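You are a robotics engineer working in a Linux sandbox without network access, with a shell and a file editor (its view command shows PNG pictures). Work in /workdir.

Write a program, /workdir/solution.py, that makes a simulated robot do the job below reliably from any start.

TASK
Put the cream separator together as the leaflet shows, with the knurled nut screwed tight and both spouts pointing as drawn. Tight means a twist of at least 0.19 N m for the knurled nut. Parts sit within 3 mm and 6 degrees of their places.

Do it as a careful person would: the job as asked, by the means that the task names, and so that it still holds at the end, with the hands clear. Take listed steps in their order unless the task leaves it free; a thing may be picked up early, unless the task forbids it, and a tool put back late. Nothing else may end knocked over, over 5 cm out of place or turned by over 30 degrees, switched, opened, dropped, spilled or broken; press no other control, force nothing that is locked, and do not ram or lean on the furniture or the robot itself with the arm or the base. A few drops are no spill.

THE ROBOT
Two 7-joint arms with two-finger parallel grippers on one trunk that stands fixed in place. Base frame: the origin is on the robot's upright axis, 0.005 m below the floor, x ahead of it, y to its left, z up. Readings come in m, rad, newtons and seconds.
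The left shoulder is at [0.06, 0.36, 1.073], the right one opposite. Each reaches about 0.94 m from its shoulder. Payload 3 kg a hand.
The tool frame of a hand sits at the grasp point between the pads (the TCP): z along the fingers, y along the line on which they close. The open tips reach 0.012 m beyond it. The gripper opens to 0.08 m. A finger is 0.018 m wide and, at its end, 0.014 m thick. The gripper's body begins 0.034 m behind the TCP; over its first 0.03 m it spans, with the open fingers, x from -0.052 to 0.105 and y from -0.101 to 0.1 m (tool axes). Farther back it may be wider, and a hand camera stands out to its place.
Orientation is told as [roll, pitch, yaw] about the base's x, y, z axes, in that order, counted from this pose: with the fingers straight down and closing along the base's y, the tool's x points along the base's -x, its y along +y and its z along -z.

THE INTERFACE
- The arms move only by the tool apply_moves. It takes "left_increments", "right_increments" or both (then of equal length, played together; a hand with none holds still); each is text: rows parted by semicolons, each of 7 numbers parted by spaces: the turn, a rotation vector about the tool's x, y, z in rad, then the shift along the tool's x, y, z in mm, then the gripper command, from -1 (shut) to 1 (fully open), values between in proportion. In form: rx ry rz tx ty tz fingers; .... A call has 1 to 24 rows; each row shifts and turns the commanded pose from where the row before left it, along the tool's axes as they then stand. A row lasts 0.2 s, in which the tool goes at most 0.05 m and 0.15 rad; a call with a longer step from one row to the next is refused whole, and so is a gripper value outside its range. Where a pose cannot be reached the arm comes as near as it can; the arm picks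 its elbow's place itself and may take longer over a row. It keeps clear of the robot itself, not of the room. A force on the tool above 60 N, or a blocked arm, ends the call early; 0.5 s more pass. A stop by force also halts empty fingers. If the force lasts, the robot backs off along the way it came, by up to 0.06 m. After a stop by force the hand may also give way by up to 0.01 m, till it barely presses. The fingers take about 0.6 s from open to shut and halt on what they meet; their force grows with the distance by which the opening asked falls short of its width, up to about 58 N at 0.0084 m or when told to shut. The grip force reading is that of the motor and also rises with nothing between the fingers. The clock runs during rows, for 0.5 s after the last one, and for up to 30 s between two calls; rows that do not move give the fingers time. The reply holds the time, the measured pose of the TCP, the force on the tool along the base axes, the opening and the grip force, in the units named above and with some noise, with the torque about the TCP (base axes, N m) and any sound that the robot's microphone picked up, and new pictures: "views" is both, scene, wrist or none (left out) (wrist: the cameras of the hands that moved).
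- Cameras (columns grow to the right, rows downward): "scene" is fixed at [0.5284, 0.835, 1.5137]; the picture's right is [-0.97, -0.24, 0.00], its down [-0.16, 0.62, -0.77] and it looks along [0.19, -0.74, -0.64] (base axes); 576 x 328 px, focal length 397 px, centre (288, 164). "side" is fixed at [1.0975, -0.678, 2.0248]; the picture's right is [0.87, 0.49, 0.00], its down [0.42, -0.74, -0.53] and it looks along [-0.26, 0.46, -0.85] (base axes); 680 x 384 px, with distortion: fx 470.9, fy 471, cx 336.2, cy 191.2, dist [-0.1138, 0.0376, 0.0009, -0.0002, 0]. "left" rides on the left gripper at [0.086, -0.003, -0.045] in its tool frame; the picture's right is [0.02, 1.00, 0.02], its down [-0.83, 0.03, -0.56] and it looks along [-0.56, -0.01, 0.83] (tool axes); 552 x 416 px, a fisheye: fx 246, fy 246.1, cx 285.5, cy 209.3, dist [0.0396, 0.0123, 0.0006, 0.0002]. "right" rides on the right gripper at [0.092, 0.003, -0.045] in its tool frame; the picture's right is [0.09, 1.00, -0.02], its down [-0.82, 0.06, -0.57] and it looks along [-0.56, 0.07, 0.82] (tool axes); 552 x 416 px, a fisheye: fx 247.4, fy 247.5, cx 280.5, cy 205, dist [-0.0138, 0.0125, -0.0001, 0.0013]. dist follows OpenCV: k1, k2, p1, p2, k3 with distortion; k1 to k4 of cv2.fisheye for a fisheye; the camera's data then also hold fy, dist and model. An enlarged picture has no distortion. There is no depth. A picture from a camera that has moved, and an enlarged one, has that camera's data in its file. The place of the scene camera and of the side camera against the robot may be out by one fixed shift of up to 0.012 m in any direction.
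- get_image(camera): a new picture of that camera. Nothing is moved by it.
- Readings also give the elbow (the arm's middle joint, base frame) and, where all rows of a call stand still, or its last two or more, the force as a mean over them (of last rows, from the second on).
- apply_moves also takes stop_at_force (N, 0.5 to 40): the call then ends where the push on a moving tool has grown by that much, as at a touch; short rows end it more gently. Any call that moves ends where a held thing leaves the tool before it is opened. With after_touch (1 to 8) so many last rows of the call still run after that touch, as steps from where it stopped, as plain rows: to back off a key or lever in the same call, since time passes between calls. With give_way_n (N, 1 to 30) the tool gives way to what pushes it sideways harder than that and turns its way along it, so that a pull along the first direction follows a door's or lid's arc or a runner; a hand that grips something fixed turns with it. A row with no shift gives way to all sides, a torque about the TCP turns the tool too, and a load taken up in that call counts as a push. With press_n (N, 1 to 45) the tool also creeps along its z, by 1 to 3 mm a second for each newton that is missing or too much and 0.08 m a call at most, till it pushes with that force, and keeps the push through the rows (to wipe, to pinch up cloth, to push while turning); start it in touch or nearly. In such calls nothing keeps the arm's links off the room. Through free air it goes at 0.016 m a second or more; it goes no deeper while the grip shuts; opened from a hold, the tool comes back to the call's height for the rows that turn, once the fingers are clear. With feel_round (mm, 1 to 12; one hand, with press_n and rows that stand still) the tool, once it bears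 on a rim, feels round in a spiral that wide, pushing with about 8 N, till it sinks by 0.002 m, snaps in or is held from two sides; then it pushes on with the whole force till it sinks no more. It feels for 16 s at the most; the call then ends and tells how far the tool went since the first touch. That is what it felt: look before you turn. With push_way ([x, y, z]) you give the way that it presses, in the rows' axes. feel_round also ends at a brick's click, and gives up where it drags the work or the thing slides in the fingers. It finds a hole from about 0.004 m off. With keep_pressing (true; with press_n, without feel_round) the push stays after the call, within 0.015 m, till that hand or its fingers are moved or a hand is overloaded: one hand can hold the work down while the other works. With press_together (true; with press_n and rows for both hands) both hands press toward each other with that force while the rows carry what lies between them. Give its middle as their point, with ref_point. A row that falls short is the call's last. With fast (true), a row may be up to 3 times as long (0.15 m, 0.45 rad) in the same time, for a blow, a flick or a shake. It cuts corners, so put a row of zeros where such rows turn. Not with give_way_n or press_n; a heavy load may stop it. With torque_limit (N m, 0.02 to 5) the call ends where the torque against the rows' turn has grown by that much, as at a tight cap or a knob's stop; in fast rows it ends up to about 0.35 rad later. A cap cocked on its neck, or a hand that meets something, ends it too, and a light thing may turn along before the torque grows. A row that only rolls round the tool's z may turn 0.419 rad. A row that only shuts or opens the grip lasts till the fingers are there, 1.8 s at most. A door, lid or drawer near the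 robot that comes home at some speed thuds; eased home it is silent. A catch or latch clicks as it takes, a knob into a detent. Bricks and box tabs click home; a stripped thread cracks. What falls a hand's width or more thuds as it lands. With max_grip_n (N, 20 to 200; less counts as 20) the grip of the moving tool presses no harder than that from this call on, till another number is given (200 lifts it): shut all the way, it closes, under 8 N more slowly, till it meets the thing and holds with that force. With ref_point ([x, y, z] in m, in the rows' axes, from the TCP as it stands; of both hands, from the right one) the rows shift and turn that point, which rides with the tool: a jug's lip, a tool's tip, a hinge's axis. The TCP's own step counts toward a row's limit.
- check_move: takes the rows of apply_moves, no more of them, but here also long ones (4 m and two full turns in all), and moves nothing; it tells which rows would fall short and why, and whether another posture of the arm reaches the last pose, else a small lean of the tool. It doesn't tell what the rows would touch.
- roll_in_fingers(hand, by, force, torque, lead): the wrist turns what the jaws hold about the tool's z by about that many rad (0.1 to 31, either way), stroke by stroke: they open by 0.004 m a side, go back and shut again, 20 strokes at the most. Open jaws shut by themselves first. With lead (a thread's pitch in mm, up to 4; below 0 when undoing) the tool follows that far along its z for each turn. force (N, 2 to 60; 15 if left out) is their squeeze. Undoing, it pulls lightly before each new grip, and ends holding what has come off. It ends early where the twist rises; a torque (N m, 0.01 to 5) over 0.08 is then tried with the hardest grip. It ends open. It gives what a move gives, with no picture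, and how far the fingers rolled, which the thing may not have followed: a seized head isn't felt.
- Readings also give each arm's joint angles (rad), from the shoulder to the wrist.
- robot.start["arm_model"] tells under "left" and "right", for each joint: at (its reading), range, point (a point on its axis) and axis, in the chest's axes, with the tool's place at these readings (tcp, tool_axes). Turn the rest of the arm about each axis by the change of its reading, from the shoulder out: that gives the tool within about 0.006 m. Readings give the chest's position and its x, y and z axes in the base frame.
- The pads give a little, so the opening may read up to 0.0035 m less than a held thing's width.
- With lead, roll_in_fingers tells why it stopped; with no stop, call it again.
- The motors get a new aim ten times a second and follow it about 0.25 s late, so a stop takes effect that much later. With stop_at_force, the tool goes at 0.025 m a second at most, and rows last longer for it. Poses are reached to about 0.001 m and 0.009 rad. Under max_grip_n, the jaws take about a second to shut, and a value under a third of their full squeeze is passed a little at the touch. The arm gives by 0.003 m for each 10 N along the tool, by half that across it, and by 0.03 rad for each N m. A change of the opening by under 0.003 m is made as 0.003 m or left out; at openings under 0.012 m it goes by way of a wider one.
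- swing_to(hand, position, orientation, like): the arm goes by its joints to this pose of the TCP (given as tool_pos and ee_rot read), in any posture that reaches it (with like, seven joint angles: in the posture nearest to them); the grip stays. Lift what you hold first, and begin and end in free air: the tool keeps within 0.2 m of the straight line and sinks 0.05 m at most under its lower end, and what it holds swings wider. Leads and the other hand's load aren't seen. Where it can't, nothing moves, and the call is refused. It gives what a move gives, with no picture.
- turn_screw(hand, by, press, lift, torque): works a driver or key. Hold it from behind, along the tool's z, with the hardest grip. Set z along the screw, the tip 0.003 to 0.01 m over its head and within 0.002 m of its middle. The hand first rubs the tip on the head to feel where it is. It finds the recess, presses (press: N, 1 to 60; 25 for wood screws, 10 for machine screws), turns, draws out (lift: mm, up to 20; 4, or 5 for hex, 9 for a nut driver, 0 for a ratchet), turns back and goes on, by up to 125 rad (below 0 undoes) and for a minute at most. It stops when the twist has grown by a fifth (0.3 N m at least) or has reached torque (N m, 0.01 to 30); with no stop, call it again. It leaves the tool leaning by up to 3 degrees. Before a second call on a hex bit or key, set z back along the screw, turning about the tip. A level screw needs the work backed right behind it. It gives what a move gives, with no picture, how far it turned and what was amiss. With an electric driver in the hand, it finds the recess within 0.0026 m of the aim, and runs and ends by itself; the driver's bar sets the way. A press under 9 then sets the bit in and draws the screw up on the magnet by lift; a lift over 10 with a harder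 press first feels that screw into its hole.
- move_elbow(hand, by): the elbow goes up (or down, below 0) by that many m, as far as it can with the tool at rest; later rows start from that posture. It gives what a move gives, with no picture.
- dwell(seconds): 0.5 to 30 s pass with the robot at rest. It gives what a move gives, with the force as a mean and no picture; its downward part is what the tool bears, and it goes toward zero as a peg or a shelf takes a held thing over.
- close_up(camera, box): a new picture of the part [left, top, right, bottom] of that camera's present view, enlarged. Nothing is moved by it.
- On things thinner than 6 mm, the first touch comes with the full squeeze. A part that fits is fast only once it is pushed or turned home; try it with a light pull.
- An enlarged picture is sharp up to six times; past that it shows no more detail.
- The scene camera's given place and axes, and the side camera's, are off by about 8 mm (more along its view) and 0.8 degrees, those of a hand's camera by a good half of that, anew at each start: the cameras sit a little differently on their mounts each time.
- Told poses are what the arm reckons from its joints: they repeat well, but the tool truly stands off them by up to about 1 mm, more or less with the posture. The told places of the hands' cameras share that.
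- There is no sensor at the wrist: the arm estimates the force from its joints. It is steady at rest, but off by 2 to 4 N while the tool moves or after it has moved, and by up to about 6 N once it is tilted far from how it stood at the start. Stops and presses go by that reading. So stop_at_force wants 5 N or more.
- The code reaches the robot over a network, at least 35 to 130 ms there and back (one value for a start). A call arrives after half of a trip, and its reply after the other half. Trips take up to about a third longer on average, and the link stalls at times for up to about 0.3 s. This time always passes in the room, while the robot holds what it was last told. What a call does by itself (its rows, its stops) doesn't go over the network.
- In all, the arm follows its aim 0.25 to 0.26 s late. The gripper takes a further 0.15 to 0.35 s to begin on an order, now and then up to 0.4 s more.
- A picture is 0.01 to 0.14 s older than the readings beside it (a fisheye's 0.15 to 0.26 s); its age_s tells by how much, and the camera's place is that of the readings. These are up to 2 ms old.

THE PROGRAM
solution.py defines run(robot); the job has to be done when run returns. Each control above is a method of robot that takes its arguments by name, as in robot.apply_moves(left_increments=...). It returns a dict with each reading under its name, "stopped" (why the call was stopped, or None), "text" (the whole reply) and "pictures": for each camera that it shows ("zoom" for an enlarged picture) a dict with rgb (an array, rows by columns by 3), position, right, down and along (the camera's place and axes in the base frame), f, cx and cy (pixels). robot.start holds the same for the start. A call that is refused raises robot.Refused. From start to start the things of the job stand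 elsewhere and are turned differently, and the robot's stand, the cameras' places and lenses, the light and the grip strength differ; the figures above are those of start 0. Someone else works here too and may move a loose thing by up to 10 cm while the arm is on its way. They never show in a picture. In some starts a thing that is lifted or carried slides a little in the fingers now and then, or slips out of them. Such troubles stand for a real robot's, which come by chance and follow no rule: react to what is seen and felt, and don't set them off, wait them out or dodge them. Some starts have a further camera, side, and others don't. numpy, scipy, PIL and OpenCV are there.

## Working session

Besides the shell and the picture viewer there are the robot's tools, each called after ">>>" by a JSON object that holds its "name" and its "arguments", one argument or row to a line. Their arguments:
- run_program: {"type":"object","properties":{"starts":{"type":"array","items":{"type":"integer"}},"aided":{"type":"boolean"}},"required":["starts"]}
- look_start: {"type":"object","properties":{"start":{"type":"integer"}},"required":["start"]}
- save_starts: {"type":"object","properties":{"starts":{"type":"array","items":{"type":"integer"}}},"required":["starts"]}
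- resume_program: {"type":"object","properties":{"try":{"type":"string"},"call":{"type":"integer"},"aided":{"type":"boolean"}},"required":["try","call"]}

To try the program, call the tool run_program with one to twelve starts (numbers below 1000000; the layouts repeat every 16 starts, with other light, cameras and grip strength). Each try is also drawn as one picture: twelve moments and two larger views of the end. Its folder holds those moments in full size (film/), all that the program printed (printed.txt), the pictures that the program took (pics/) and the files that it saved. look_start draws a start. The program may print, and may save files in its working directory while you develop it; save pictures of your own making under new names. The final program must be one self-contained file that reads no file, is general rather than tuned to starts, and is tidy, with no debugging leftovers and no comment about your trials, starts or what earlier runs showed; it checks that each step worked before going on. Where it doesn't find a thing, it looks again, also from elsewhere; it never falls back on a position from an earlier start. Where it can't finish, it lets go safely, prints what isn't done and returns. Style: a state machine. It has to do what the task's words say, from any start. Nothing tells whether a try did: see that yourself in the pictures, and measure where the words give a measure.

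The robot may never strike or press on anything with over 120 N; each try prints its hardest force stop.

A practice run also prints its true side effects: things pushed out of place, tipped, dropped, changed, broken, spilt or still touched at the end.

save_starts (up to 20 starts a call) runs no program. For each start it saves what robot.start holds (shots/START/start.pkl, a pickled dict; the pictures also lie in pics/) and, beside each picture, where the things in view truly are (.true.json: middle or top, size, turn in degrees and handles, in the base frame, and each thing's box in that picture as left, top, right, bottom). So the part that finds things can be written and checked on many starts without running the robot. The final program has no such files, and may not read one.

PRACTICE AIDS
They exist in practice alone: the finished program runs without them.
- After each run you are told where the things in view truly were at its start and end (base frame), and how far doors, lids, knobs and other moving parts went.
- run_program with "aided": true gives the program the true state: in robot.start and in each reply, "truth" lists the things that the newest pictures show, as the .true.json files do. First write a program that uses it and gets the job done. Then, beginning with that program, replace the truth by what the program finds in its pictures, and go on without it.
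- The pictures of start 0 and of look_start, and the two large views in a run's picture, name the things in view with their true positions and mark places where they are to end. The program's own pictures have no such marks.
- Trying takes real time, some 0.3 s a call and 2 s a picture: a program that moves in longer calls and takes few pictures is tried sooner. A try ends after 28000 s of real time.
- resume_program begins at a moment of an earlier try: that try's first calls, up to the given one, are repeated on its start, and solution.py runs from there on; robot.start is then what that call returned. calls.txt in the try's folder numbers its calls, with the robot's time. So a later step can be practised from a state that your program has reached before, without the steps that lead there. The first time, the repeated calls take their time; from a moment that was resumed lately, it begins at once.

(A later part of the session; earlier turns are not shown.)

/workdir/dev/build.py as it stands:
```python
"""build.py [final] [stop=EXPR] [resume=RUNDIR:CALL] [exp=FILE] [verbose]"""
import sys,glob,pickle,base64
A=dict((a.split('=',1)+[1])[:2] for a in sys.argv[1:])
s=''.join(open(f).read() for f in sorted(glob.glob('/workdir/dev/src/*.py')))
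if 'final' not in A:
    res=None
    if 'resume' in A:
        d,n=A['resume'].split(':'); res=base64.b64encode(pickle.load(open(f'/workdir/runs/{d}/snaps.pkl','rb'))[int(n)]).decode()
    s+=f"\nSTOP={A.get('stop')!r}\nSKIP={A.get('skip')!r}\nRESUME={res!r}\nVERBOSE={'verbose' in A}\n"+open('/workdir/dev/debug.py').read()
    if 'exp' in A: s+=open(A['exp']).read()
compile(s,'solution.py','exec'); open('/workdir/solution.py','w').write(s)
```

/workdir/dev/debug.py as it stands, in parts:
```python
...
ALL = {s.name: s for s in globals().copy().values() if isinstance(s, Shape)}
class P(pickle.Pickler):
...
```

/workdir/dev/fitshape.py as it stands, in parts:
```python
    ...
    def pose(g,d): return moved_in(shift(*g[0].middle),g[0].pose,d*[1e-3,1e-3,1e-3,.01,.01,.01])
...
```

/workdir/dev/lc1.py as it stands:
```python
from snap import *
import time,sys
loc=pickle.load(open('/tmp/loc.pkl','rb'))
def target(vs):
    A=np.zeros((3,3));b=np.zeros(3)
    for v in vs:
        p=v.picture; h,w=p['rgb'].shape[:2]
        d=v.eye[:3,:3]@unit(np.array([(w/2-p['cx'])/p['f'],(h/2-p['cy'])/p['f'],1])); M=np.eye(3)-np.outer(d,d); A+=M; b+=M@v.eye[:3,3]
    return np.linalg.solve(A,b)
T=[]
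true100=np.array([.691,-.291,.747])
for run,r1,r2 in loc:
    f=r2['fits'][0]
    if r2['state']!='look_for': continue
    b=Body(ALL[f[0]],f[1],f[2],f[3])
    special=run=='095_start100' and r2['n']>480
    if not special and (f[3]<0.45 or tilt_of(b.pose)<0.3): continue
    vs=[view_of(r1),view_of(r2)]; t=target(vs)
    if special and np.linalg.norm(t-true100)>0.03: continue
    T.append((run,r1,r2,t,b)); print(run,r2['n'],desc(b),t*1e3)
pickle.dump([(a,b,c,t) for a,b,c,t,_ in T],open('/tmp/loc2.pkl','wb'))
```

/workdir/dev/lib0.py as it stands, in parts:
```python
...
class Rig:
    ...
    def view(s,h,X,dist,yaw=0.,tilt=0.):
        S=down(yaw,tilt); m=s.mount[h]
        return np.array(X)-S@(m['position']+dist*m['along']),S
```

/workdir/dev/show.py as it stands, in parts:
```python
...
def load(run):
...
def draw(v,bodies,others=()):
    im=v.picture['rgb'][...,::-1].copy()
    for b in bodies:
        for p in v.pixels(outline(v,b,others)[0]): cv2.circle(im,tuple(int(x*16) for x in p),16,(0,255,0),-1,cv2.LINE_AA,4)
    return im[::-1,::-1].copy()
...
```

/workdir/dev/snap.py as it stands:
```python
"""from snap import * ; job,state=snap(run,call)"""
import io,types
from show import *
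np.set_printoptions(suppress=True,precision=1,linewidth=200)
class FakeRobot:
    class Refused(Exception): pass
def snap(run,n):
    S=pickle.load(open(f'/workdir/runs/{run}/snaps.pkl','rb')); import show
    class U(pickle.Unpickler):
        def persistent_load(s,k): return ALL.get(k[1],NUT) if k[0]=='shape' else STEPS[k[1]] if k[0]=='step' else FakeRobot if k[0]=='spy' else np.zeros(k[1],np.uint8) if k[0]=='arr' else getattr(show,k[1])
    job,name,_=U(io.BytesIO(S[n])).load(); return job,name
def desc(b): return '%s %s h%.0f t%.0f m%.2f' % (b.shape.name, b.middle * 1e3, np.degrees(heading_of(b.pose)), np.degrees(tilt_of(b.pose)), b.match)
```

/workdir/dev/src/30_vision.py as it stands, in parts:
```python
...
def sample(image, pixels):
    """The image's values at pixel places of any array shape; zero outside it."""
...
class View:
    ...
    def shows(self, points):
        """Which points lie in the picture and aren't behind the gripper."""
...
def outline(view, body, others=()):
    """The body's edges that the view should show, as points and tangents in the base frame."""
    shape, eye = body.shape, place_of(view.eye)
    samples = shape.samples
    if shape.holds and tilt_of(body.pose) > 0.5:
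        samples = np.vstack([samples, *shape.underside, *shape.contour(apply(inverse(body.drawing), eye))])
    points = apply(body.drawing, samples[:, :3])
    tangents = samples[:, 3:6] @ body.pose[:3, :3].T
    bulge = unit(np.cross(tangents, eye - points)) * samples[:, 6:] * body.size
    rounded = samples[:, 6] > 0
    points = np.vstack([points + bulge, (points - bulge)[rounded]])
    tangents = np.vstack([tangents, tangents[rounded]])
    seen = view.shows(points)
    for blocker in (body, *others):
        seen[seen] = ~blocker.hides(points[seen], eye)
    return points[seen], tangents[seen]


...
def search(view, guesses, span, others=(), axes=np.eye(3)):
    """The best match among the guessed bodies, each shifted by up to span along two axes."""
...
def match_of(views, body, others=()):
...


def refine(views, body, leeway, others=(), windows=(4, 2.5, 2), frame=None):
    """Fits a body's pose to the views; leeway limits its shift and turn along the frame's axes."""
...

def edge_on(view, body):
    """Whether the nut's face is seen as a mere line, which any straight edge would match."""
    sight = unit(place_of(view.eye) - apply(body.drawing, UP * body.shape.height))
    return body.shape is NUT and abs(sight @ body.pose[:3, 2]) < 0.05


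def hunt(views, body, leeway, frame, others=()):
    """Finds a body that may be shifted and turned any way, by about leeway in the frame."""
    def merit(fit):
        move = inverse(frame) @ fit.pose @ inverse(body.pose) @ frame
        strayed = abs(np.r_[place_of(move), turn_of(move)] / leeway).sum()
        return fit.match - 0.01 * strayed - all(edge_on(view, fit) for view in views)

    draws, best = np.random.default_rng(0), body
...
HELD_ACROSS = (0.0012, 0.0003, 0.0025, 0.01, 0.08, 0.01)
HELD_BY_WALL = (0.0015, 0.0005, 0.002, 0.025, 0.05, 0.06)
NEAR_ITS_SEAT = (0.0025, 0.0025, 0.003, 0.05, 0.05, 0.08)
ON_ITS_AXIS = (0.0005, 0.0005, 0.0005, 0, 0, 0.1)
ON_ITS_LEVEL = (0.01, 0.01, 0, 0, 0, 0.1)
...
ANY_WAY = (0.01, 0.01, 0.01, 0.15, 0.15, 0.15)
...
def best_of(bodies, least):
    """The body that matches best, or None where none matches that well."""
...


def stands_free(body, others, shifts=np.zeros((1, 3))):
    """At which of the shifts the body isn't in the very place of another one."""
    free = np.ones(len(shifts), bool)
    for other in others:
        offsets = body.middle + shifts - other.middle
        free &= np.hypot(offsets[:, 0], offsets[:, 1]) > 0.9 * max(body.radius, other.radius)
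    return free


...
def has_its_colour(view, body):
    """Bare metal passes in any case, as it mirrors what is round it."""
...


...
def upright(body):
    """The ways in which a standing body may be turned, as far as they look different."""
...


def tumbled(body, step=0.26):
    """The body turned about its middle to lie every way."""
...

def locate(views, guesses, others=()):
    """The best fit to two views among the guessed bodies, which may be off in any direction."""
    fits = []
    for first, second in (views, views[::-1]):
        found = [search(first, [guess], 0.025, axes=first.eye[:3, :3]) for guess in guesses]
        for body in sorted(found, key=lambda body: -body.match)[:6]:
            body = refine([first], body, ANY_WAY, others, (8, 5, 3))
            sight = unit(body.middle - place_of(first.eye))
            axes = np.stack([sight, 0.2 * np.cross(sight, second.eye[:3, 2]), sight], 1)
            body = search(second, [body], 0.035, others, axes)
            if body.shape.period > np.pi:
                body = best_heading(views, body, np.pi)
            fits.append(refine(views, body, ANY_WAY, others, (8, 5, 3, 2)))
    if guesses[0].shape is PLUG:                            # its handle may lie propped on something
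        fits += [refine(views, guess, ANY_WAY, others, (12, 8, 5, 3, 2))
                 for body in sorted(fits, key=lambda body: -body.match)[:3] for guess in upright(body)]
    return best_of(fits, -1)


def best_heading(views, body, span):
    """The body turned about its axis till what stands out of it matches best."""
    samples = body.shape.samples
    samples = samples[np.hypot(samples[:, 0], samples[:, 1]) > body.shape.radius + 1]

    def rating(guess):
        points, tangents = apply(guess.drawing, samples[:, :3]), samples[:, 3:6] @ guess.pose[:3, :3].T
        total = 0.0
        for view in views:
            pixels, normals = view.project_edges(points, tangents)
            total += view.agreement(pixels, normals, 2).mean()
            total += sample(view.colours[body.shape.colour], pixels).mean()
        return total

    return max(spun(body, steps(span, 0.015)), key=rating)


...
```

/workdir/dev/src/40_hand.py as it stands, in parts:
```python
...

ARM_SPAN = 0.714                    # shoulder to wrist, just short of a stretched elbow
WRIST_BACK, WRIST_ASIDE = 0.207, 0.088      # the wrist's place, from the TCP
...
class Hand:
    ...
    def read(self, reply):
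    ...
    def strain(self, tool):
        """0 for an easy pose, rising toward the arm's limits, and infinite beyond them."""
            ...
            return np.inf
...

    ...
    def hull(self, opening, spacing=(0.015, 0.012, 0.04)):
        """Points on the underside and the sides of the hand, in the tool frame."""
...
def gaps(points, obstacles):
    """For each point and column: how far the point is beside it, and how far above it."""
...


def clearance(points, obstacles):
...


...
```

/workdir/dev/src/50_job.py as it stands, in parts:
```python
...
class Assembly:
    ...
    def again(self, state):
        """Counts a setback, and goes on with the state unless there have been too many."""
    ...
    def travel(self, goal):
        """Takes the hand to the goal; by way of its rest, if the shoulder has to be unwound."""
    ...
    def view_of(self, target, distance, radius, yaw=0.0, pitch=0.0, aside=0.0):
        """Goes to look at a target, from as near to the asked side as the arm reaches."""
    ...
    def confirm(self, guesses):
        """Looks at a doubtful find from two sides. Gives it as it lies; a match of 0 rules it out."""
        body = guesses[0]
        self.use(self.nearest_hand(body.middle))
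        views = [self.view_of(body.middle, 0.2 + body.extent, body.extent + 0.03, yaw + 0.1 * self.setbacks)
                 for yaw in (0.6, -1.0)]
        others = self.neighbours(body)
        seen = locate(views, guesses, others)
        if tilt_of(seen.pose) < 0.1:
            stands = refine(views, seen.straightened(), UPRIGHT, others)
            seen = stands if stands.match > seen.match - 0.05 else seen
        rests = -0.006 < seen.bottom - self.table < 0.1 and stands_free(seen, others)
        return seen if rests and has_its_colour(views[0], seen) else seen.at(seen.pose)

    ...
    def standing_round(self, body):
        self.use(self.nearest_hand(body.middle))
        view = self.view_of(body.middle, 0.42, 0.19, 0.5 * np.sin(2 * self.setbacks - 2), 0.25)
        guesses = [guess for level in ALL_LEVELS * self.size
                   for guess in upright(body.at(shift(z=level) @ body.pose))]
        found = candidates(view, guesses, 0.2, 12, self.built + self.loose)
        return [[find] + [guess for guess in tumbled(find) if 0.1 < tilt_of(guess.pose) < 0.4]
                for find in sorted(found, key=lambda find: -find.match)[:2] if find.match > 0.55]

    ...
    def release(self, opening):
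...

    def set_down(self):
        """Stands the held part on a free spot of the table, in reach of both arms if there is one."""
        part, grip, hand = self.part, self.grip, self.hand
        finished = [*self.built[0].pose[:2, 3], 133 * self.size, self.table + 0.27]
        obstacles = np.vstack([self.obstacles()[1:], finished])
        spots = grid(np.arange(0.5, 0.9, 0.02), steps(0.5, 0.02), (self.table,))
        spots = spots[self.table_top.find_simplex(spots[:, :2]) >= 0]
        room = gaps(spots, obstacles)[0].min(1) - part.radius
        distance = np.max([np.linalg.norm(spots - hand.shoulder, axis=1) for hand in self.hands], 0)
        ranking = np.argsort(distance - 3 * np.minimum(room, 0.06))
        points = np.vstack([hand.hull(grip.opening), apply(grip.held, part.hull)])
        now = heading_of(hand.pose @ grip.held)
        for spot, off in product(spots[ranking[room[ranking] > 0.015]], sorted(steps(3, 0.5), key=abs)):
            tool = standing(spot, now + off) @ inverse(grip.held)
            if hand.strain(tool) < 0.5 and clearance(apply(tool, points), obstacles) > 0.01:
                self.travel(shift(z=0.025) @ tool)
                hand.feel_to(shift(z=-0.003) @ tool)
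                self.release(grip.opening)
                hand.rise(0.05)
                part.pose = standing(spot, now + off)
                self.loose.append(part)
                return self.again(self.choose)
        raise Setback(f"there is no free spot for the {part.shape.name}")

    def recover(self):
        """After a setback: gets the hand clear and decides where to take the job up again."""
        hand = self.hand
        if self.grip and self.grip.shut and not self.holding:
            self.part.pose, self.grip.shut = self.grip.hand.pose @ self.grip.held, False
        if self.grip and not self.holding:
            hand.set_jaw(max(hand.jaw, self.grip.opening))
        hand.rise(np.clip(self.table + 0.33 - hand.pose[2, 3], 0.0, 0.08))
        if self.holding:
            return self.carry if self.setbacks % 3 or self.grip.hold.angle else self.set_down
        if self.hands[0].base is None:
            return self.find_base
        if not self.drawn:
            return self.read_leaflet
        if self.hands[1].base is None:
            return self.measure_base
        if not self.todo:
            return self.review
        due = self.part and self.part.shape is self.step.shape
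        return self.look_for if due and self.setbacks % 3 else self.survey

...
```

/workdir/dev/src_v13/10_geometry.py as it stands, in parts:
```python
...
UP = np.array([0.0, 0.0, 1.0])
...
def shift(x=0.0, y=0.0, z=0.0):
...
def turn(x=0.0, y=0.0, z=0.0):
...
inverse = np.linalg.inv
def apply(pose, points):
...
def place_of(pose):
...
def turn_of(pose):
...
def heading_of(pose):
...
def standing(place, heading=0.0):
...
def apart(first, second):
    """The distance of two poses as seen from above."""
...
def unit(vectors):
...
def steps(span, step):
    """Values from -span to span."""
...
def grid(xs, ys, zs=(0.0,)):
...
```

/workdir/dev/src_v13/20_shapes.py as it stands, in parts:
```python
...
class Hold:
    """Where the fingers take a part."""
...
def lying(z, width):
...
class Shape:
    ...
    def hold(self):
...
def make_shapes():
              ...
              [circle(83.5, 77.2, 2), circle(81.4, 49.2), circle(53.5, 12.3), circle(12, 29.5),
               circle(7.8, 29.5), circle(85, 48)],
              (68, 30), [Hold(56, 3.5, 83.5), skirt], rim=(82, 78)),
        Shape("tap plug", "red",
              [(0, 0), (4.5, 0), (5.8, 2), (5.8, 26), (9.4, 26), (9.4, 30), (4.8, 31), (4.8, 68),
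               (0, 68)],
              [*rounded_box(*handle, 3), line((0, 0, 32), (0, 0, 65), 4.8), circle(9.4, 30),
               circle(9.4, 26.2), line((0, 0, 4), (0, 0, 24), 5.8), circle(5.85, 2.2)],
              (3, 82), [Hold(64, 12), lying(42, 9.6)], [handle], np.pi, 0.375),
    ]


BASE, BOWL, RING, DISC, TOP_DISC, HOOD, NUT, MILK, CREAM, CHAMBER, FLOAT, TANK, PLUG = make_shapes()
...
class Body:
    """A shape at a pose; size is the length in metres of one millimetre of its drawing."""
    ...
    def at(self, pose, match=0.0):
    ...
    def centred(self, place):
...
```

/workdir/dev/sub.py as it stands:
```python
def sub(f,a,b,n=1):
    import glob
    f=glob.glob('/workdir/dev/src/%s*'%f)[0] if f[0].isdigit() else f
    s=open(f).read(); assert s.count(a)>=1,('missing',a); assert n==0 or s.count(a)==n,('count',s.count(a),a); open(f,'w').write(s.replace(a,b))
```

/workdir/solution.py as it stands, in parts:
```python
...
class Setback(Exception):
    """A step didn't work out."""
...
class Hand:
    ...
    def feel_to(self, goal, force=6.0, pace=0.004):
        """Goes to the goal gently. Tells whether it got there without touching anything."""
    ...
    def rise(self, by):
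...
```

```bash
cd /workdir/dev && python3 - <<'EOF'
from sub import sub
s=open('src/30_vision.py').read()
a=s.index('def locate('); b=s.index('def best_heading(')
s=s[:a]+'''def triangulate(first, second, guess, others):
    """Shifts a body across the first view, then along that line of sight, till both views show it."""
    body = search(first, [guess], 0.025, axes=first.eye[:3, :3])
    sight = unit(body.middle - place_of(first.eye))
    axes = np.stack([sight, 0.2 * np.cross(sight, second.eye[:3, 2]), sight], 1)
    both = search(second, [body], 0.035, others, axes)
    return both.at(both.pose, (body.match + both.match) / 2)


def locate(views, guesses, others=()):
    """The best fit to two views among the guessed bodies, which may be off in any direction."""
    fits = []
    for first, second in (views, views[::-1]):
        for body in best_few([triangulate(first, second, guess, others) for guess in guesses], 6):
            if body.shape.period > np.pi:
                body = best_heading(views, body, np.pi)
            fits += [refine(views, body, ANY_WAY, others, (*wide, 8, 5, 3, 2)) for wide in ((), (20, 12))]
    if guesses[0].shape is PLUG:                            # its handle may lie propped on something
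        fits = [best_of([refine(views, guess, ANY_WAY, others, (12, 8, 5, 3, 2)) for guess in upright(body)], -1)
                for body in best_few(fits, 4)]
    if not best_of(fits, 0.7):
        fits += [hunt(views, body, ROUGHLY_FITTED, shift(*body.middle), others) for body in best_few(fits, 3)]
    return best_of(fits, -1)


'''+s[b:]
open('src/30_vision.py','w').write(s)
sub('30','''def stands_free(body''','''def best_few(bodies, count):
    """The bodies that match best, leaving out any that all but repeats a better one."""
    few = []
    for body in sorted(bodies, key=lambda body: -body.match):
        if len(few) < count and all(abs(body.points - other.points).max() > 0.004 for other in few):
            few.append(body)
    return few


def stands_free(body''')
sub('30','''ON_ITS_AXIS = ''','''ROUGHLY_FITTED = (0.003, 0.003, 0.003, 0.1, 0.1, 0.1)
ON_ITS_AXIS = ''')
sub('50','''for find in sorted(found, key=lambda find: -find.match)[:2] if find.match > 0.55]''','''for find in best_few(found, 2) if find.match > 0.55]''')
EOF
sed -n 225,308p src/20_shapes.py | grep -n "def points" -B2 -A4
cat > lc3.py <<'EOF'
from snap import *
import time,sys
T=pickle.load(open('/tmp/loc2.pkl','rb'))
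T=[t for i,t in enumerate(T) if not (t[0]=='066_start74' and t[2]['n']>372) and t[0] not in('081_start61',)]
for run,r1,r2,t in T[int(sys.argv[1])::2]:
    f=r2['fits'][0]; vs=[view_of(r1),view_of(r2)]
    g=tumbled(Body(ALL[f[0]],shift(),f[2]).centred(t))
    t0=time.time(); c=locate(vs,g); t1=time.time()
    print(run,r2['n'],'was %.2f'%f[3],desc(c),'%.0f'%(t1-t0),flush=True)
EOF
export OMP_NUM_THREADS=1 OPENBLAS_NUM_THREADS=1; (python3 lc3.py 0 > /tmp/o0 &  python3 lc3.py 1 > /tmp/o1; wait); sort /tmp/o0 /tmp/o1
```

```text
22-
23-    @property
24:    def points(self):
25-        return apply(self.pose, self.hull)
26-
27-    @property
28-    def bottom(self):
056_start51 429 was 0.61 tap plug [ 694.2 -360.4  757. ] h-3 t87 m0.61 28
059_start65 252 was 0.77 top disc [ 688.8 -109.8  785.2] h139 t31 m0.77 11
065_start74 350 was 0.67 float chamber [911.4  23.6 758.5] h-1 t180 m0.67 30
065_start74 485 was 0.53 float chamber [ 714.8 -324.7  729.4] h-84 t122 m0.55 30
066_start74 372 was 0.65 float chamber [911.4  23.2 758.6] h-3 t180 m0.67 30
067_start74 382 was 0.67 float chamber [847.4  48.4 758.4] h2 t180 m0.67 29
067_start74 437 was 0.70 float chamber [832.1  56.5 758.7] h0 t180 m0.65 31
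072_start80 191 was 0.48 cone disc [ 683.8 -289.2  748.5] h-95 t121 m0.61 14
072_start80 199 was 0.73 cone disc [ 619.1 -345.4  775. ] h114 t37 m0.73 11
086_start84 554 was 0.61 tap plug [ 642.2 -339.3  748.2] h-116 t94 m0.61 27
093_start92 283 was 0.54 knurled nut [ 666.8 -318.3  758.7] h103 t19 m0.55 6
095_start100 1003 was 0.32 tap plug [ 687.2 -284.3  747.9] h126 t106 m0.61 26
095_start100 1009 was 0.32 tap plug [ 687.3 -284.3  747.6] h126 t106 m0.60 28
095_start100 1086 was 0.32 tap plug [ 688.2 -288.2  747.5] h-53 t105 m0.65 25
095_start100 1248 was 0.29 tap plug [ 688.6 -288.3  747.4] h-53 t105 m0.61 28
095_start100 1258 was 0.33 tap plug [ 688.5 -288.3  747.1] h127 t105 m0.65 27
095_start100 1264 was 0.30 tap plug [ 688.5 -288.4  747.4] h127 t105 m0.61 27
095_start100 1338 was 0.30 tap plug [ 688.5 -288.3  746.9] h-53 t105 m0.63 27
095_start100 1410 was 0.39 tap plug [ 688.4 -288.1  747.1] h127 t105 m0.60 27
095_start100 1587 was 0.57 tap plug [ 689.4 -292.7  746.6] h131 t105 m0.57 28
095_start100 442 was 0.55 tap plug [ 655.  -270.7  752.1] h128 t82 m0.55 27
095_start100 461 was 0.51 tap plug [ 654.2 -269.7  751.9] h127 t82 m0.52 26
095_start100 597 was 0.26 tap plug [ 687.4 -284.4  747.7] h-54 t106 m0.59 27
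095_start100 607 was 0.30 tap plug [ 687.4 -284.4  747.8] h126 t106 m0.56 27
095_start100 613 was 0.29 tap plug [ 687.5 -284.4  747.9] h126 t106 m0.61 27
095_start100 681 was 0.29 tap plug [ 687.2 -284.4  748.2] h126 t106 m0.61 27
095_start100 751 was 0.26 tap plug [ 687.2 -284.3  748. ] h-54 t106 m0.62 27
095_start100 761 was 0.31 tap plug [ 687.2 -284.4  747.9] h126 t106 m0.61 25
095_start100 917 was 0.29 tap plug [ 687.1 -284.6  748.4] h126 t106 m0.64 26
095_start100 927 was 0.26 tap plug [ 687.  -284.5  748.3] h126 t106 m0.65 26
095_start100 993 was 0.30 tap plug [ 687.4 -284.4  747.7] h-54 t106 m0.60 27
```

```bash
cd /workdir/dev && cat > lc4.py <<'EOF'
from snap import *
import time,sys,random
exec(open('lc1.py').read().split('T=[]')[0])
random.seed(1)
C=[x for x in loc if x[2]['fits'][0][3]<0.5 and x[0][:3] not in ('080','081','082','083','084','085')]
import collections
by=collections.defaultdict(list)
for x in C: by[x[2]['fits'][0][0],x[2]['state']].append(x)
T=[]
for k,v in by.items():
    v.sort(key=lambda x:-x[2]['fits'][0][3]); T+=v[:3]+random.sample(v[3:],min(2,len(v[3:])))
if sys.argv[1]=='0': print({k:len(v) for k,v in by.items()},len(T))
for run,r1,r2 in T[int(sys.argv[1])::2]:
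    f=r2['fits'][0]; vs=[view_of(r1),view_of(r2)]; t=target(vs)
    g=Body(ALL[f[0]],shift(),f[2]).centred(t); g=tumbled(g) if r2['state']=='look_for' else [g]
    t0=time.time(); c=locate(vs,g); t1=time.time()
    ok=-0.006<c.bottom-r2['table']<0.1 and has_its_colour(vs[0],c)
    print(run,r2['n'],r2['state'],'was %.2f'%f[3],desc(c),'bottom %.0f'%((c.bottom-r2['table'])*1e3),'ACCEPT' if ok and c.match>0.45 else 'rests' if ok else '','%.0f'%(t1-t0),flush=True)
    if ok and c.match>0.42: cv2.imwrite('/tmp/ph_%s_%d.png'%(run,r2['n']),np.hstack([cv2.resize(draw(v,[c]),(300,300)) for v in vs]))
EOF
rm -f /tmp/ph_*; export OMP_NUM_THREADS=1 OPENBLAS_NUM_THREADS=1; (timeout 560 python3 lc4.py 0 > /tmp/o0 &  timeout 560 python3 lc4.py 1 > /tmp/o1; wait); sort /tmp/o0 /tmp/o1 | cut -c1-420; ls /tmp/ph_*
```

```text
056_start55 382 survey was 0.32 cone disc [1073.3   79.6  773. ] h-1 t22 m0.51 bottom 21 ACCEPT 2
056_start55 386 survey was 0.14 cone disc [ 983.7 -234.4  784.8] h-3 t27 m0.20 bottom 31 rests 2
056_start55 392 survey was 0.09 cone disc [800.4 599.4 787.6] h-5 t47 m0.25 bottom 29 rests 2
056_start55 396 survey was 0.07 cone disc [793.2 280.1 743. ] h1 t6 m0.09 bottom -3 rests 2
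056_start55 402 survey was 0.24 cone disc [1084.3 -155.   782.5] h11 t9 m0.31 bottom 35 rests 3
065_start70 310 survey was 0.11 float [844.1 -32.5 759.2] h-1 t9 m0.13 bottom -6  3
065_start71 719 survey was 0.11 float [ 996.2 -234.2  732.1] h26 t43 m0.39 bottom -33  3
065_start71 723 survey was 0.11 float [1024.4 -229.8  775.6] h0 t17 m0.14 bottom 17 rests 2
065_start71 741 look_for was 0.23 float [1212.5 -435.8  736.1] h-109 t150 m0.31 bottom -16  15
065_start71 747 look_for was 0.18 float [ 628.2 -215.2  733.8] h57 t150 m0.19 bottom -19  15
065_start71 751 look_for was 0.14 float [ 582.9 -279.   762.2] h-57 t32 m0.16 bottom -1 rests 15
065_start71 755 look_for was 0.16 float [ 538.5 -352.9  744.9] h-156 t136 m0.20 bottom -7  15
065_start71 773 look_for was 0.21 float [ 507.4 -425.   748. ] h-144 t144 m0.25 bottom -4 rests 15
065_start74 1143 survey was 0.24 float chamber [911.   23.3 762.2] h0 t2 m0.26 bottom 1 rests 3
065_start74 1147 survey was 0.23 float chamber [911.2  23.2 762.3] h0 t2 m0.25 bottom 2 rests 5
065_start74 455 survey was 0.21 float chamber [910.3  23.7 762.1] h0 t3 m0.24 bottom 1 rests 5
065_start74 559 look_for was 0.38 float chamber [ 715.9 -331.4  728.8] h-85 t120 m0.41 bottom -67  29
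065_start74 563 look_for was 0.44 float chamber [ 693.9 -389.6  773.8] h95 t59 m0.45 bottom -25  29
065_start74 696 survey was 0.23 float chamber [910.3  24.1 762.5] h1 t3 m0.25 bottom 1 rests 3
065_start74 700 survey was 0.23 float chamber [910.2  23.1 763.1] h0 t3 m0.23 bottom 2 rests 3
066_start74 455 look_for was 0.19 float chamber [ 975.8 -199.9  771.8] h-83 t131 m0.33 bottom -20  29
066_start74 505 look_for was 0.22 float chamber [1072.1 -240.4  741. ] h-42 t141 m0.31 bottom -47  29
066_start74 601 look_for was 0.48 float chamber [1205.9 -326.4  727. ] h95 t22 m0.71 bottom -52  27
072_start77 154 look_for was 0.48 rubber ring [ 658.  -336.2  763.1] h-4 t10 m0.49 bottom 10 ACCEPT 11
072_start77 250 look_for was 0.47 rubber ring [ 657.8 -336.5  762.4] h-51 t9 m0.47 bottom 9 ACCEPT 11
072_start77 343 survey was 0.42 rubber ring [ 657.9 -336.2  762.2] h1 t8 m0.48 bottom 9 ACCEPT 3
072_start77 351 survey was 0.45 rubber ring [ 657.5 -336.2  760. ] h-0 t4 m0.46 bottom 9 ACCEPT 2
072_start77 575 survey was 0.39 tap plug [735.6 -55.3 768.9] h122 t5 m0.20 bottom -19  5
072_start77 676 look_for was 0.18 rubber ring [ 573.2 -443.9  715.4] h-161 t60 m0.37 bottom -58  11
072_start77 812 survey was 0.27 rubber ring [ 665.3 -331.6  758.2] h5 t15 m0.39 bottom 2 rests 3
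072_start77 856 survey was 0.33 tap plug [662.9 -42.3 758.1] h27 t1 m0.19 bottom -30  5
072_start80 187 look_for was 0.30 cone disc [ 581.3 -296.6  735.5] h85 t71 m0.61 bottom -34  13
072_start80 191 look_for was 0.48 cone disc [ 683.8 -289.2  748.5] h-95 t121 m0.61 bottom -14  14
072_start80 195 look_for was 0.21 cone disc [ 585.4 -224.5  746.6] h83 t69 m0.48 bottom -23  14
075_start82 263 look_for was 0.48 rubber ring [723.7 -12.4 755.5] h53 t13 m0.47 bottom 0 ACCEPT 11
075_start82 310 survey was 0.34 rubber ring [723.4 -12.  756. ] h0 t13 m0.47 bottom 1 ACCEPT 3
075_start82 314 survey was 0.43 rubber ring [723.4 -11.4 756.2] h-1 t13 m0.46 bottom 1 ACCEPT 2
075_start82 351 look_for was 0.47 rubber ring [723.6 -11.4 756.2] h9 t14 m0.45 bottom 1 ACCEPT 11
079_start71 74 survey was 0.16 tap plug [ 625.1 -381.3  775.9] h65 t8 m0.21 bottom -1 rests 6
093_start95 91 survey was 0.35 tap plug [ 719.1 -334.4  799.5] h5 t0 m0.60 bottom 10 ACCEPT 3
095_start100 1108 look_for was 0.41 tap plug [ 688.4 -288.1  746.8] h-53 t105 m0.63 bottom -0 ACCEPT 24
095_start100 1338 look_for was 0.30 tap plug [ 688.5 -288.3  746.9] h-53 t105 m0.63 bottom -0 ACCEPT 27
095_start100 1410 look_for was 0.39 tap plug [ 688.4 -288.1  747.1] h127 t105 m0.60 bottom 0 ACCEPT 27
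095_start100 1503 survey was 0.21 tap plug [ 545.8 -409.   792.3] h178 t9 m0.24 bottom 22  8
095_start100 783 look_for was 0.46 tap plug [ 687.2 -284.4  747.7] h-54 t106 m0.61 bottom 0 ACCEPT 26
095_start100 907 look_for was 0.21 tap plug [ 606.7 -158.1  739.6] h-53 t150 m0.23 bottom -30  25
{('tap plug', 'look_for'): 127, ('tap plug', 'survey'): 173, ('cone disc', 'survey'): 5, ('float', 'survey'): 3, ('float', 'look_for'): 7, ('float chamber', 'look_for'): 43, ('float chamber', 'survey'): 14, ('rubber ring', 'look_for'): 58, ('rubber ring', 'survey'): 16, ('cone disc', 'look_for'): 3} 46
/tmp/ph_056_start55_382.png
/tmp/ph_072_start77_154.png
/tmp/ph_072_start77_250.png
/tmp/ph_072_start77_343.png
/tmp/ph_072_start77_351.png
/tmp/ph_075_start82_263.png
/tmp/ph_075_start82_310.png
/tmp/ph_075_start82_314.png
/tmp/ph_075_start82_351.png
/tmp/ph_093_start95_91.png
/tmp/ph_095_start100_1108.png
/tmp/ph_095_start100_1338.png
/tmp/ph_095_start100_1410.png
/tmp/ph_095_start100_783.png
```

```bash
cd /workdir/dev && cat > lc5.py <<'EOF'
from snap import *
import time,sys,random
exec(open('lc1.py').read().split('T=[]')[0])
W=[('056_start55',382),('072_start80',187),('072_start80',191),('066_start74',601),('072_start80',195),('065_start74',485)]
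for run,r1,r2 in [x for x in loc if (x[0],x[2]['n']) in W[int(sys.argv[1])::2]]:
    f=r2['fits'][0]; vs=[view_of(r1),view_of(r2)]; t=target(vs)
    g=Body(ALL[f[0]],shift(),f[2]).centred(t); g=tumbled(g) if r2['state']=='look_for' else [g]
    c=locate(vs,g)
    print(run,r2['n'],desc(c),[(len(outline(v,c)[0]),round(float(match_of([v],c)),2),round(float(v.shows(c.points).mean()),2)) for v in vs])
    cv2.imwrite('/tmp/pi_%s_%d.png'%(run,r2['n']),np.hstack([cv2.resize(draw(v,[c]),(380,380),interpolation=cv2.INTER_AREA) for v in vs]))
EOF
rm -f /tmp/pi_*; export OMP_NUM_THREADS=1 OPENBLAS_NUM_THREADS=1; (python3 lc5.py 0 &  python3 lc5.py 1; wait); python3 -c "
import cv2,glob,numpy as np
I=[cv2.imread(f) for f in sorted(glob.glob('/tmp/pi_*'))]
cv2.imwrite('a.png',np.vstack([np.hstack(I[i:i+2]) for i in (0,2,4)]))"
```

```text
056_start55 382 cone disc [1073.3   79.6  773. ] h-1 t22 m0.51 [(117, 0.5, 1.0), (116, 0.52, 1.0)]
072_start80 191 cone disc [ 683.8 -289.2  748.5] h-95 t121 m0.61 [(163, 0.59, 1.0), (165, 0.62, 1.0)]
072_start80 195 cone disc [ 585.4 -224.5  746.6] h83 t69 m0.48 [(121, 0.14, 0.9), (166, 0.73, 1.0)]
065_start74 485 float chamber [ 714.8 -324.7  729.4] h-84 t122 m0.55 [(240, 0.52, 1.0), (241, 0.58, 1.0)]
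066_start74 601 float chamber [1205.9 -326.4  727. ] h95 t22 m0.71 [(185, 0.73, 1.0), (185, 0.7, 1.0)]
072_start80 187 cone disc [ 581.3 -296.6  735.5] h85 t71 m0.61 [(103, 0.47, 0.91), (166, 0.7, 1.0)]
```

View /workdir/dev/a.png

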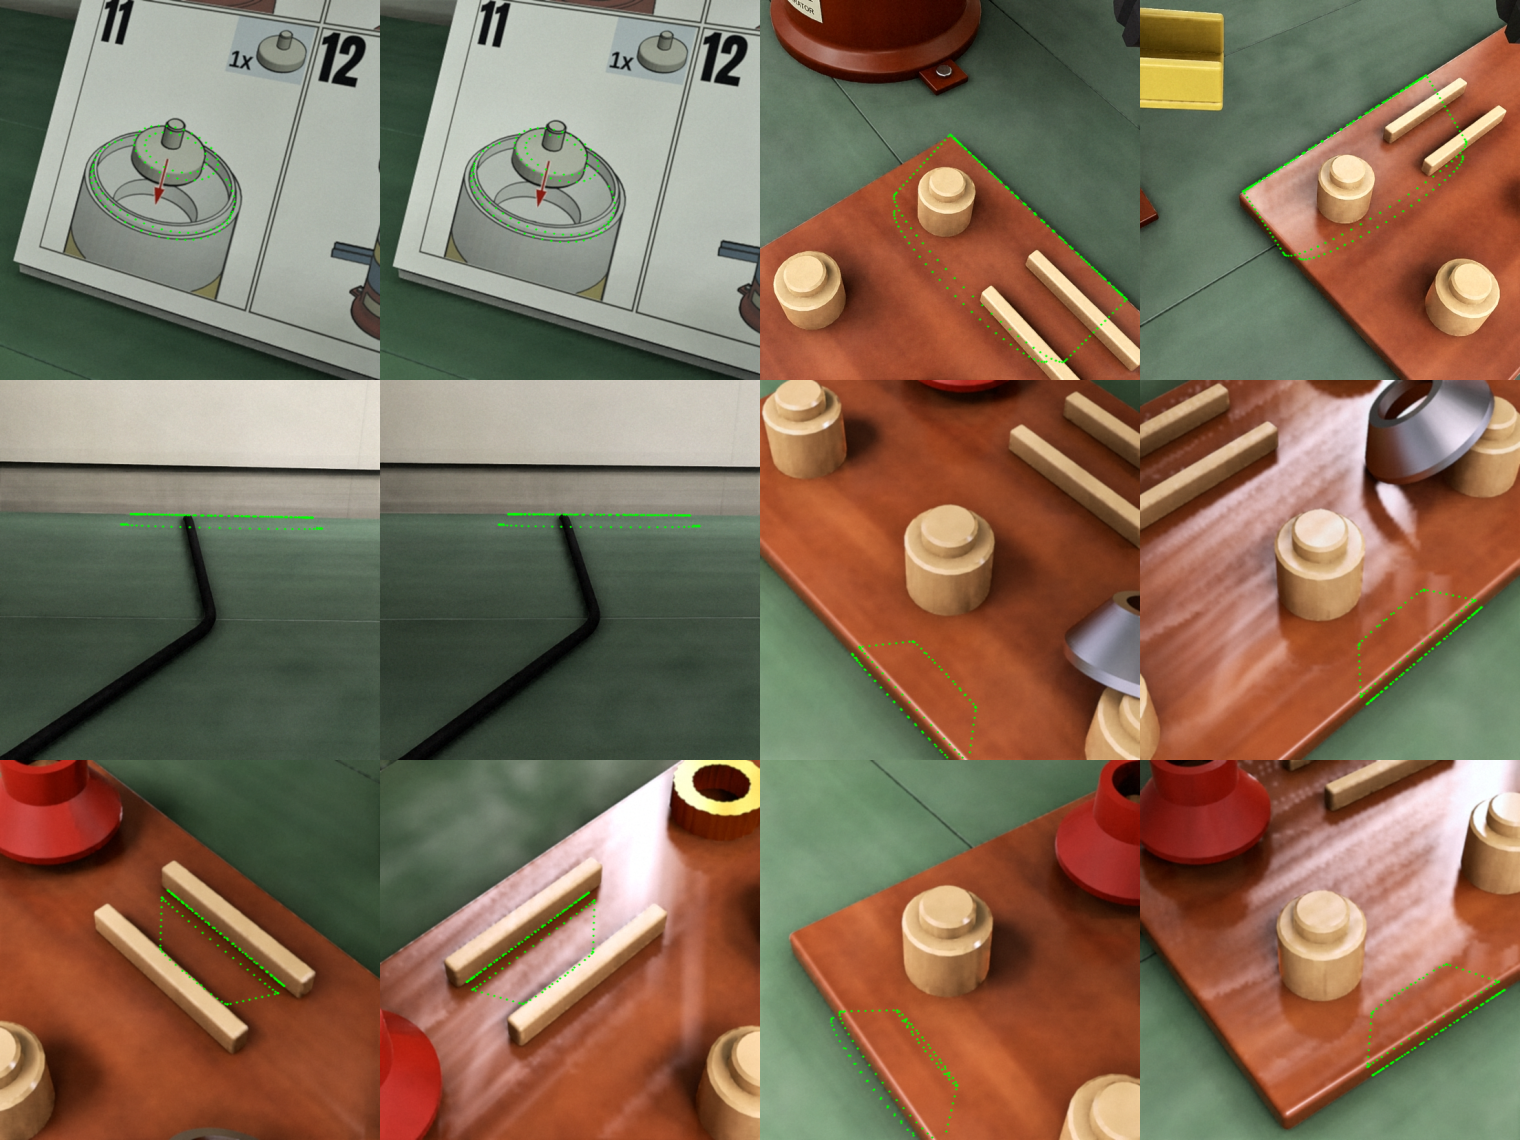

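```bash
cd /workdir/dev && python3 - <<'EOF'
from sub import sub
sub('30','''def edge_on(view, body):
    """Whether the nut's face is seen as a mere line, which any straight edge would match."""
    sight = unit(place_of(view.eye) - apply(body.drawing, UP * body.shape.height))
    return body.shape is NUT and abs(sight @ body.pose[:3, 2]) < 0.05


''','')
sub('30','''        strayed = abs(np.r_[place_of(move), turn_of(move)] / leeway).sum()
        return fit.match - 0.01 * strayed - all(edge_on(view, fit) for view in views)
''','''        return fit.match - 0.01 * abs(np.r_[place_of(move), turn_of(move)] / leeway).sum()
''')
sub('30','''    seen = view.shows(points)
    for blocker''','''    seen = view.shows(points)
    if shape.holds and not shape.period:    # a circle that is seen edge on would match any straight line
        seen &= np.hypot(unit(eye - points) @ body.pose[:3, 2], tangents @ body.pose[:3, 2]) > 0.07
    for blocker''')
sub('50','''        return seen if rests and has_its_colour(views[0], seen) else seen.at(seen.pose)''','''        near = np.linalg.norm(seen.middle - self.hand.shoulder) < FULL_REACH + seen.extent
        return seen if rests and near and has_its_colour(views[0], seen) else seen.at(seen.pose)''')
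sub('40','''ARM_SPAN = ''','''FULL_REACH = 0.94                   # shoulder to fingertips
ARM_SPAN = ''')
sub('20','''[Hold(64, 12), lying(42, 9.6)]''','''[Hold(64, 12), lying(42, 9.6), lying(8, 11.6)]''')
EOF
sed -n '/    def grips/,/def ring_stances/p' src/50_job.py | sed -n 11,19p
export OMP_NUM_THREADS=1 OPENBLAS_NUM_THREADS=1; (python3 lc5.py 0 &  python3 lc5.py 1; wait)
cat > ih2.py <<'EOF'
from snap import *
import sys
out=pickle.load(open('/tmp/ih.pkl','rb'))
out=[o for i,o in enumerate(out) if o[1]['state']=='line_up' and (o[1]['part'][0] in('knurled nut','float') or i%5==0 or o[0]=='086_start84')]
for run,r in out[int(sys.argv[1])::2]:
    f=r['fits'][-1]; b=Body(ALL[f[0]],f[1],f[2],f[3]); v=view_of(r); p=b.at(r['part'][1])
    c=hunt([v],p,HELD_BY_WALL if b.shape.hold.radius else HELD_ACROSS,v.tool)
    mv=np.linalg.norm(b.middle-c.middle)*1e3; tn=np.degrees(np.linalg.norm(np.cross(b.pose[:3,2],c.pose[:3,2])))
    if mv>0.6 or tn>1: print(run,r['n'],f[0],'m %.2f -> %.2f differs %.1f mm %.1f deg; from expected %.1f -> %.1f'%(b.match,c.match,mv,tn,np.linalg.norm(b.middle-p.middle)*1e3,np.linalg.norm(c.middle-p.middle)*1e3),flush=True)
print(len(out))
EOF
(timeout 500 python3 ih2.py 0 &  timeout 500 python3 ih2.py 1; wait)
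```

```text
        for yaw in (0, np.pi) if shape is PLUG and not hold.angle else yaws:
            centre = standing(UP * hold.z * part.size, yaw) @ turn(y=-hold.angle)
            if not hold.radius:
                for lean in steps(shape.lean, 0.075):
                    height = TIP * np.cos(lean) + 0.008 * abs(np.sin(lean)) - 0.006 * np.sin(hold.angle)
                    tool = centre @ shift(z=height) @ turn(y=lean) @ FINGERS_DOWN
                    yield 3 * abs(lean), grip(tool, tool)
                continue
056_start55 382 cone disc [1073.3   79.6  773. ] h-1 t22 m0.51 [(117, 0.5, 1.0), (116, 0.52, 1.0)]
072_start80 191 cone disc [ 692.1 -294.5  768.5] h82 t54 m0.33 [(62, 0.35, 1.0), (58, 0.31, 1.0)]
072_start80 195 cone disc [ 638.2 -190.5  735.3] h-83 t118 m0.24 [(86, 0.22, 1.0), (16, 0.21, 1.0)]
065_start74 485 float chamber [ 701.1 -325.   737.6] h99 t73 m0.19 [(124, 0.13, 1.0), (97, 0.27, 1.0)]
066_start74 601 float chamber [1184.6 -283.8  735.7] h83 t26 m0.35 [(68, 0.34, 1.0), (71, 0.35, 1.0)]
072_start80 187 cone disc [ 593.6 -267.7  715.3] h79 t75 m0.27 [(16, 0.01, 1.0), (134, 0.3, 0.87)]
059_start65 324 knurled nut m 0.55 -> 0.54 differs 1.2 mm 0.8 deg; from expected 1.1 -> 0.6
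086_start84 84 bowl bottom m 0.28 -> 0.26 differs 0.4 mm 1.3 deg; from expected 18.1 -> 18.4
086_start84 90 bowl bottom m 0.28 -> 0.28 differs 4.3 mm 1.5 deg; from expected 18.5 -> 19.0
086_start84 87 bowl bottom m 0.24 -> 0.24 differs 3.0 mm 2.6 deg; from expected 18.0 -> 18.3
086_start90 264 knurled nut m 0.51 -> 0.55 differs 1.0 mm 0.2 deg; from expected 1.6 -> 0.7
095_start105 313 knurled nut m 0.39 -> 0.35 differs 19.6 mm 12.9 deg; from expected 2.5 -> 22.1
095_start105 339 knurled nut m 0.59 -> -0.02 differs 1.6 mm 0.4 deg; from expected 2.2 -> 0.6
095_start105 296 knurled nut m 0.63 -> 0.54 differs 14.7 mm 16.8 deg; from expected 14.4 -> 0.4
095_start105 365 knurled nut m 0.52 -> 0.00 differs 11.5 mm 0.8 deg; from expected 0.9 -> 10.6
095_start105 401 knurled nut m 0.64 -> 0.00 differs 11.9 mm 0.5 deg; from expected 2.2 -> 11.9
224
095_start105 330 knurled nut m 0.42 -> 0.35 differs 32.9 mm 4.4 deg; from expected 13.7 -> 19.3
095_start105 356 knurled nut m 0.52 -> 0.00 differs 11.2 mm 0.3 deg; from expected 1.0 -> 11.2
095_start105 383 knurled nut m 0.52 -> 0.09 differs 13.3 mm 9.9 deg; from expected 5.4 -> 14.2
224
```

```bash
cd /workdir/dev && python3 - <<'EOF'
from sub import sub
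sub('20','lying(8, 11.6)','lying(11, 11.6)')
sub('50','''        failures = sum(np.linalg.norm(turn_of(inverse(tool) @ grip.tool)) < 0.5 for tool in self.failed_grips)
''','''        failures = sum(np.linalg.norm(turn_of(inverse(tool) @ grip.tool)) < 0.5 and apart(tool, grip.tool) < 0.025
                       for tool in self.failed_grips)
''')
EOF
cat > sd2.py <<'EOF'
from snap import *
import glob,os,sys
def count(self,keep,box):
    part, grip, hand = self.part, self.grip, self.hand
    finished = [*self.built[0].pose[:2, 3], 133 * self.size*keep, self.table + 0.27*keep]
    obstacles = np.vstack([self.obstacles()[1:], finished])
    spots = grid(np.arange(0.5, 0.9, 0.02), steps(0.5, 0.02), (self.table,))
    top=self.table_top
    if box:
        f=turn(z=self.heading); P=apply(inverse(f),np.c_[top.points,np.zeros(len(top.points))]); lo,hi=P.min(0),P.max(0)
        top=Delaunay(apply(f,grid((lo[0],hi[0]),(lo[1],hi[1])))[:,:2])
    spots = spots[top.find_simplex(spots[:, :2]) >= 0]
    room = gaps(spots, obstacles)[0].min(1) - part.radius
    points = np.vstack([hand.hull(grip.opening), apply(grip.held, part.hull)])
    now = heading_of(hand.pose @ grip.held); n=0
    for spot in spots[room>0.015]:
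        for off in steps(3,0.5):
            tool = standing(spot, now + off) @ inverse(grip.held)
            if hand.strain(tool) < 0.5 and clearance(apply(tool, points), obstacles) > 0.01: n+=1; break
        if n>=9: break
    return n
for d in (sorted(glob.glob('/workdir/runs/093*'))+sorted(glob.glob('/workdir/runs/094*'))+['/workdir/runs/095_start105'])[int(sys.argv[1])::2]:
    run=os.path.basename(d); S=pickle.load(open(d+'/snaps.pkl','rb')); s={}
    for k in S:
        job,name=snap(run,k)
        if name=='carry' and not job.grip.hold.angle: s[15-len(job.todo)]='%d%d%d'%(count(job,1,0),count(job,0,0),count(job,0,1))
    print(run,' '.join(s.values()),flush=True)
EOF
export OMP_NUM_THREADS=1 OPENBLAS_NUM_THREADS=1; (timeout 550 python3 sd2.py 0 &  timeout 550 python3 sd2.py 1; wait) | sort
```

```text
093_start92 099 199 099 099 099 099 199 999 299 999 999 999 999 999 999
093_start93 999 799 999 999 999 999 999 999 999 999 999 999 999 999 999
093_start94 599 199 999 999 999 999 999 999 999 999 999 999 999 999 999
093_start95 499 099 199 199 199 199 999 999 199 999 669 699 999 999 999
093_start96 699 199 999 999 999 999 999 999 999 999 999 999 999 999 999
093_start97 089 099 099 099 099 099 199 199 099 999 899 999 999 999 999
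093_start98 699 069 016 017 069 069 299 399 099 289 999 259 999 999 999
093_start99 099 099 099 099 099 099 099 099 199 999 999 999 999 999 999
094_start100 199 258 199 399 199 299 699 299 399 999 002 089 999 999 999
094_start101 999 899 999 999 999 999 999 999 999 999 999 999 999 999 999
094_start102 999 199 899 899 899 899 999 899 999 999 999 999 999 999 999
094_start103 899 068 099 099 099 099 899 999 799 999 999 499 999 999 999
094_start104 999 099 999 999 999 999 999 999 999 999 999 999 999 999 999
094_start105 099 006 099 099 099 003
094_start106 099 036 269 269 059 059 299 099 099 099 699 999 999 999 999
094_start107 199 999 047 047 159 299 299 699 299 999 999 999 999 999 999
095_start105 099 005 099 099 099 002 199 999 059
```

```bash
cd /workdir/dev && python3 - <<'EOF'
s=open('src/50_job.py').read()
a=s.index('    def set_down(self):'); b=s.index('    def recover(self):')
s=s[:a]+'''    def free_spots(self, obstacles):
        """Poses on the table that have room for the held part, first those in reach of both arms."""
        part, grip, hand = self.part, self.grip, self.hand
        spots = grid(np.arange(0.5, 0.9, 0.02), steps(0.5, 0.02), (self.table,))
        spots = spots[self.table_top.find_simplex(spots[:, :2]) >= 0]
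        room = gaps(spots, obstacles)[0].min(1) - part.radius
        distance = np.max([np.linalg.norm(spots - hand.shoulder, axis=1) for hand in self.hands], 0)
        ranking = np.argsort(distance - 3 * np.minimum(room, 0.06))
        points = np.vstack([hand.hull(grip.opening), apply(grip.held, part.hull)])
        now = heading_of(hand.pose @ grip.held)
        for spot, off in product(spots[ranking[room[ranking] > 0.015]], sorted(steps(3, 0.5), key=abs)):
            tool = standing(spot, now + off) @ inverse(grip.held)
            if hand.strain(tool) < 0.5 and clearance(apply(tool, points), obstacles) > 0.01:
                yield standing(spot, now + off)

    def set_down(self):
        """Stands the held part on the table; if there is room, clear of all that is yet to be built."""
        part, grip, hand = self.part, self.grip, self.hand
        finished = [*self.built[0].pose[:2, 3], 133 * self.size, self.table + 0.27]
        obstacles = self.obstacles()[1:]
        spot = next(chain(self.free_spots(np.vstack([obstacles, finished])), self.free_spots(obstacles)), None)
        if spot is None:
            raise Setback(f"there is no free spot for the {part.shape.name}")
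        tool = spot @ inverse(grip.held)
        self.travel(shift(z=0.025) @ tool)
        hand.feel_to(shift(z=-0.003) @ tool)
        self.release(grip.opening)
        hand.rise(0.05)
        part.pose = spot
        self.loose.append(part)
        return self.again(self.choose)

'''+s[b:]
open('src/50_job.py','w').write(s)
EOF
awk 'length>118{print FILENAME": "FNR}' src/*.py; python3 -m pyflakes /workdir/solution.py 2>/dev/null | head -3; grep -n "^4[23][0-9]\b" /workdir/runs/095_start100/calls.txt | head -14 | cut -c1-100; python3 build.py resume=095_start100:434 && echo ok
```

```text
420:420 838.1 s close_up
421:421 844.5 s apply_moves
422:422 845.2 s apply_moves
423:423 849.5 s apply_moves
424:424 850.0 s close_up
425:425 851.0 s apply_moves
426:426 851.5 s close_up
427:427 852.8 s apply_moves
428:428 854.0 s apply_moves
429:429 855.5 s apply_moves
430:430 856.5 s apply_moves
431:431 858.5 s apply_moves
432:432 860.1 s apply_moves
433:433 861.3 s apply_moves
ok
```

```bash
cd /workdir/dev; cp -r src src_v14; python3 build.py && echo ok
```

```text
ok
```

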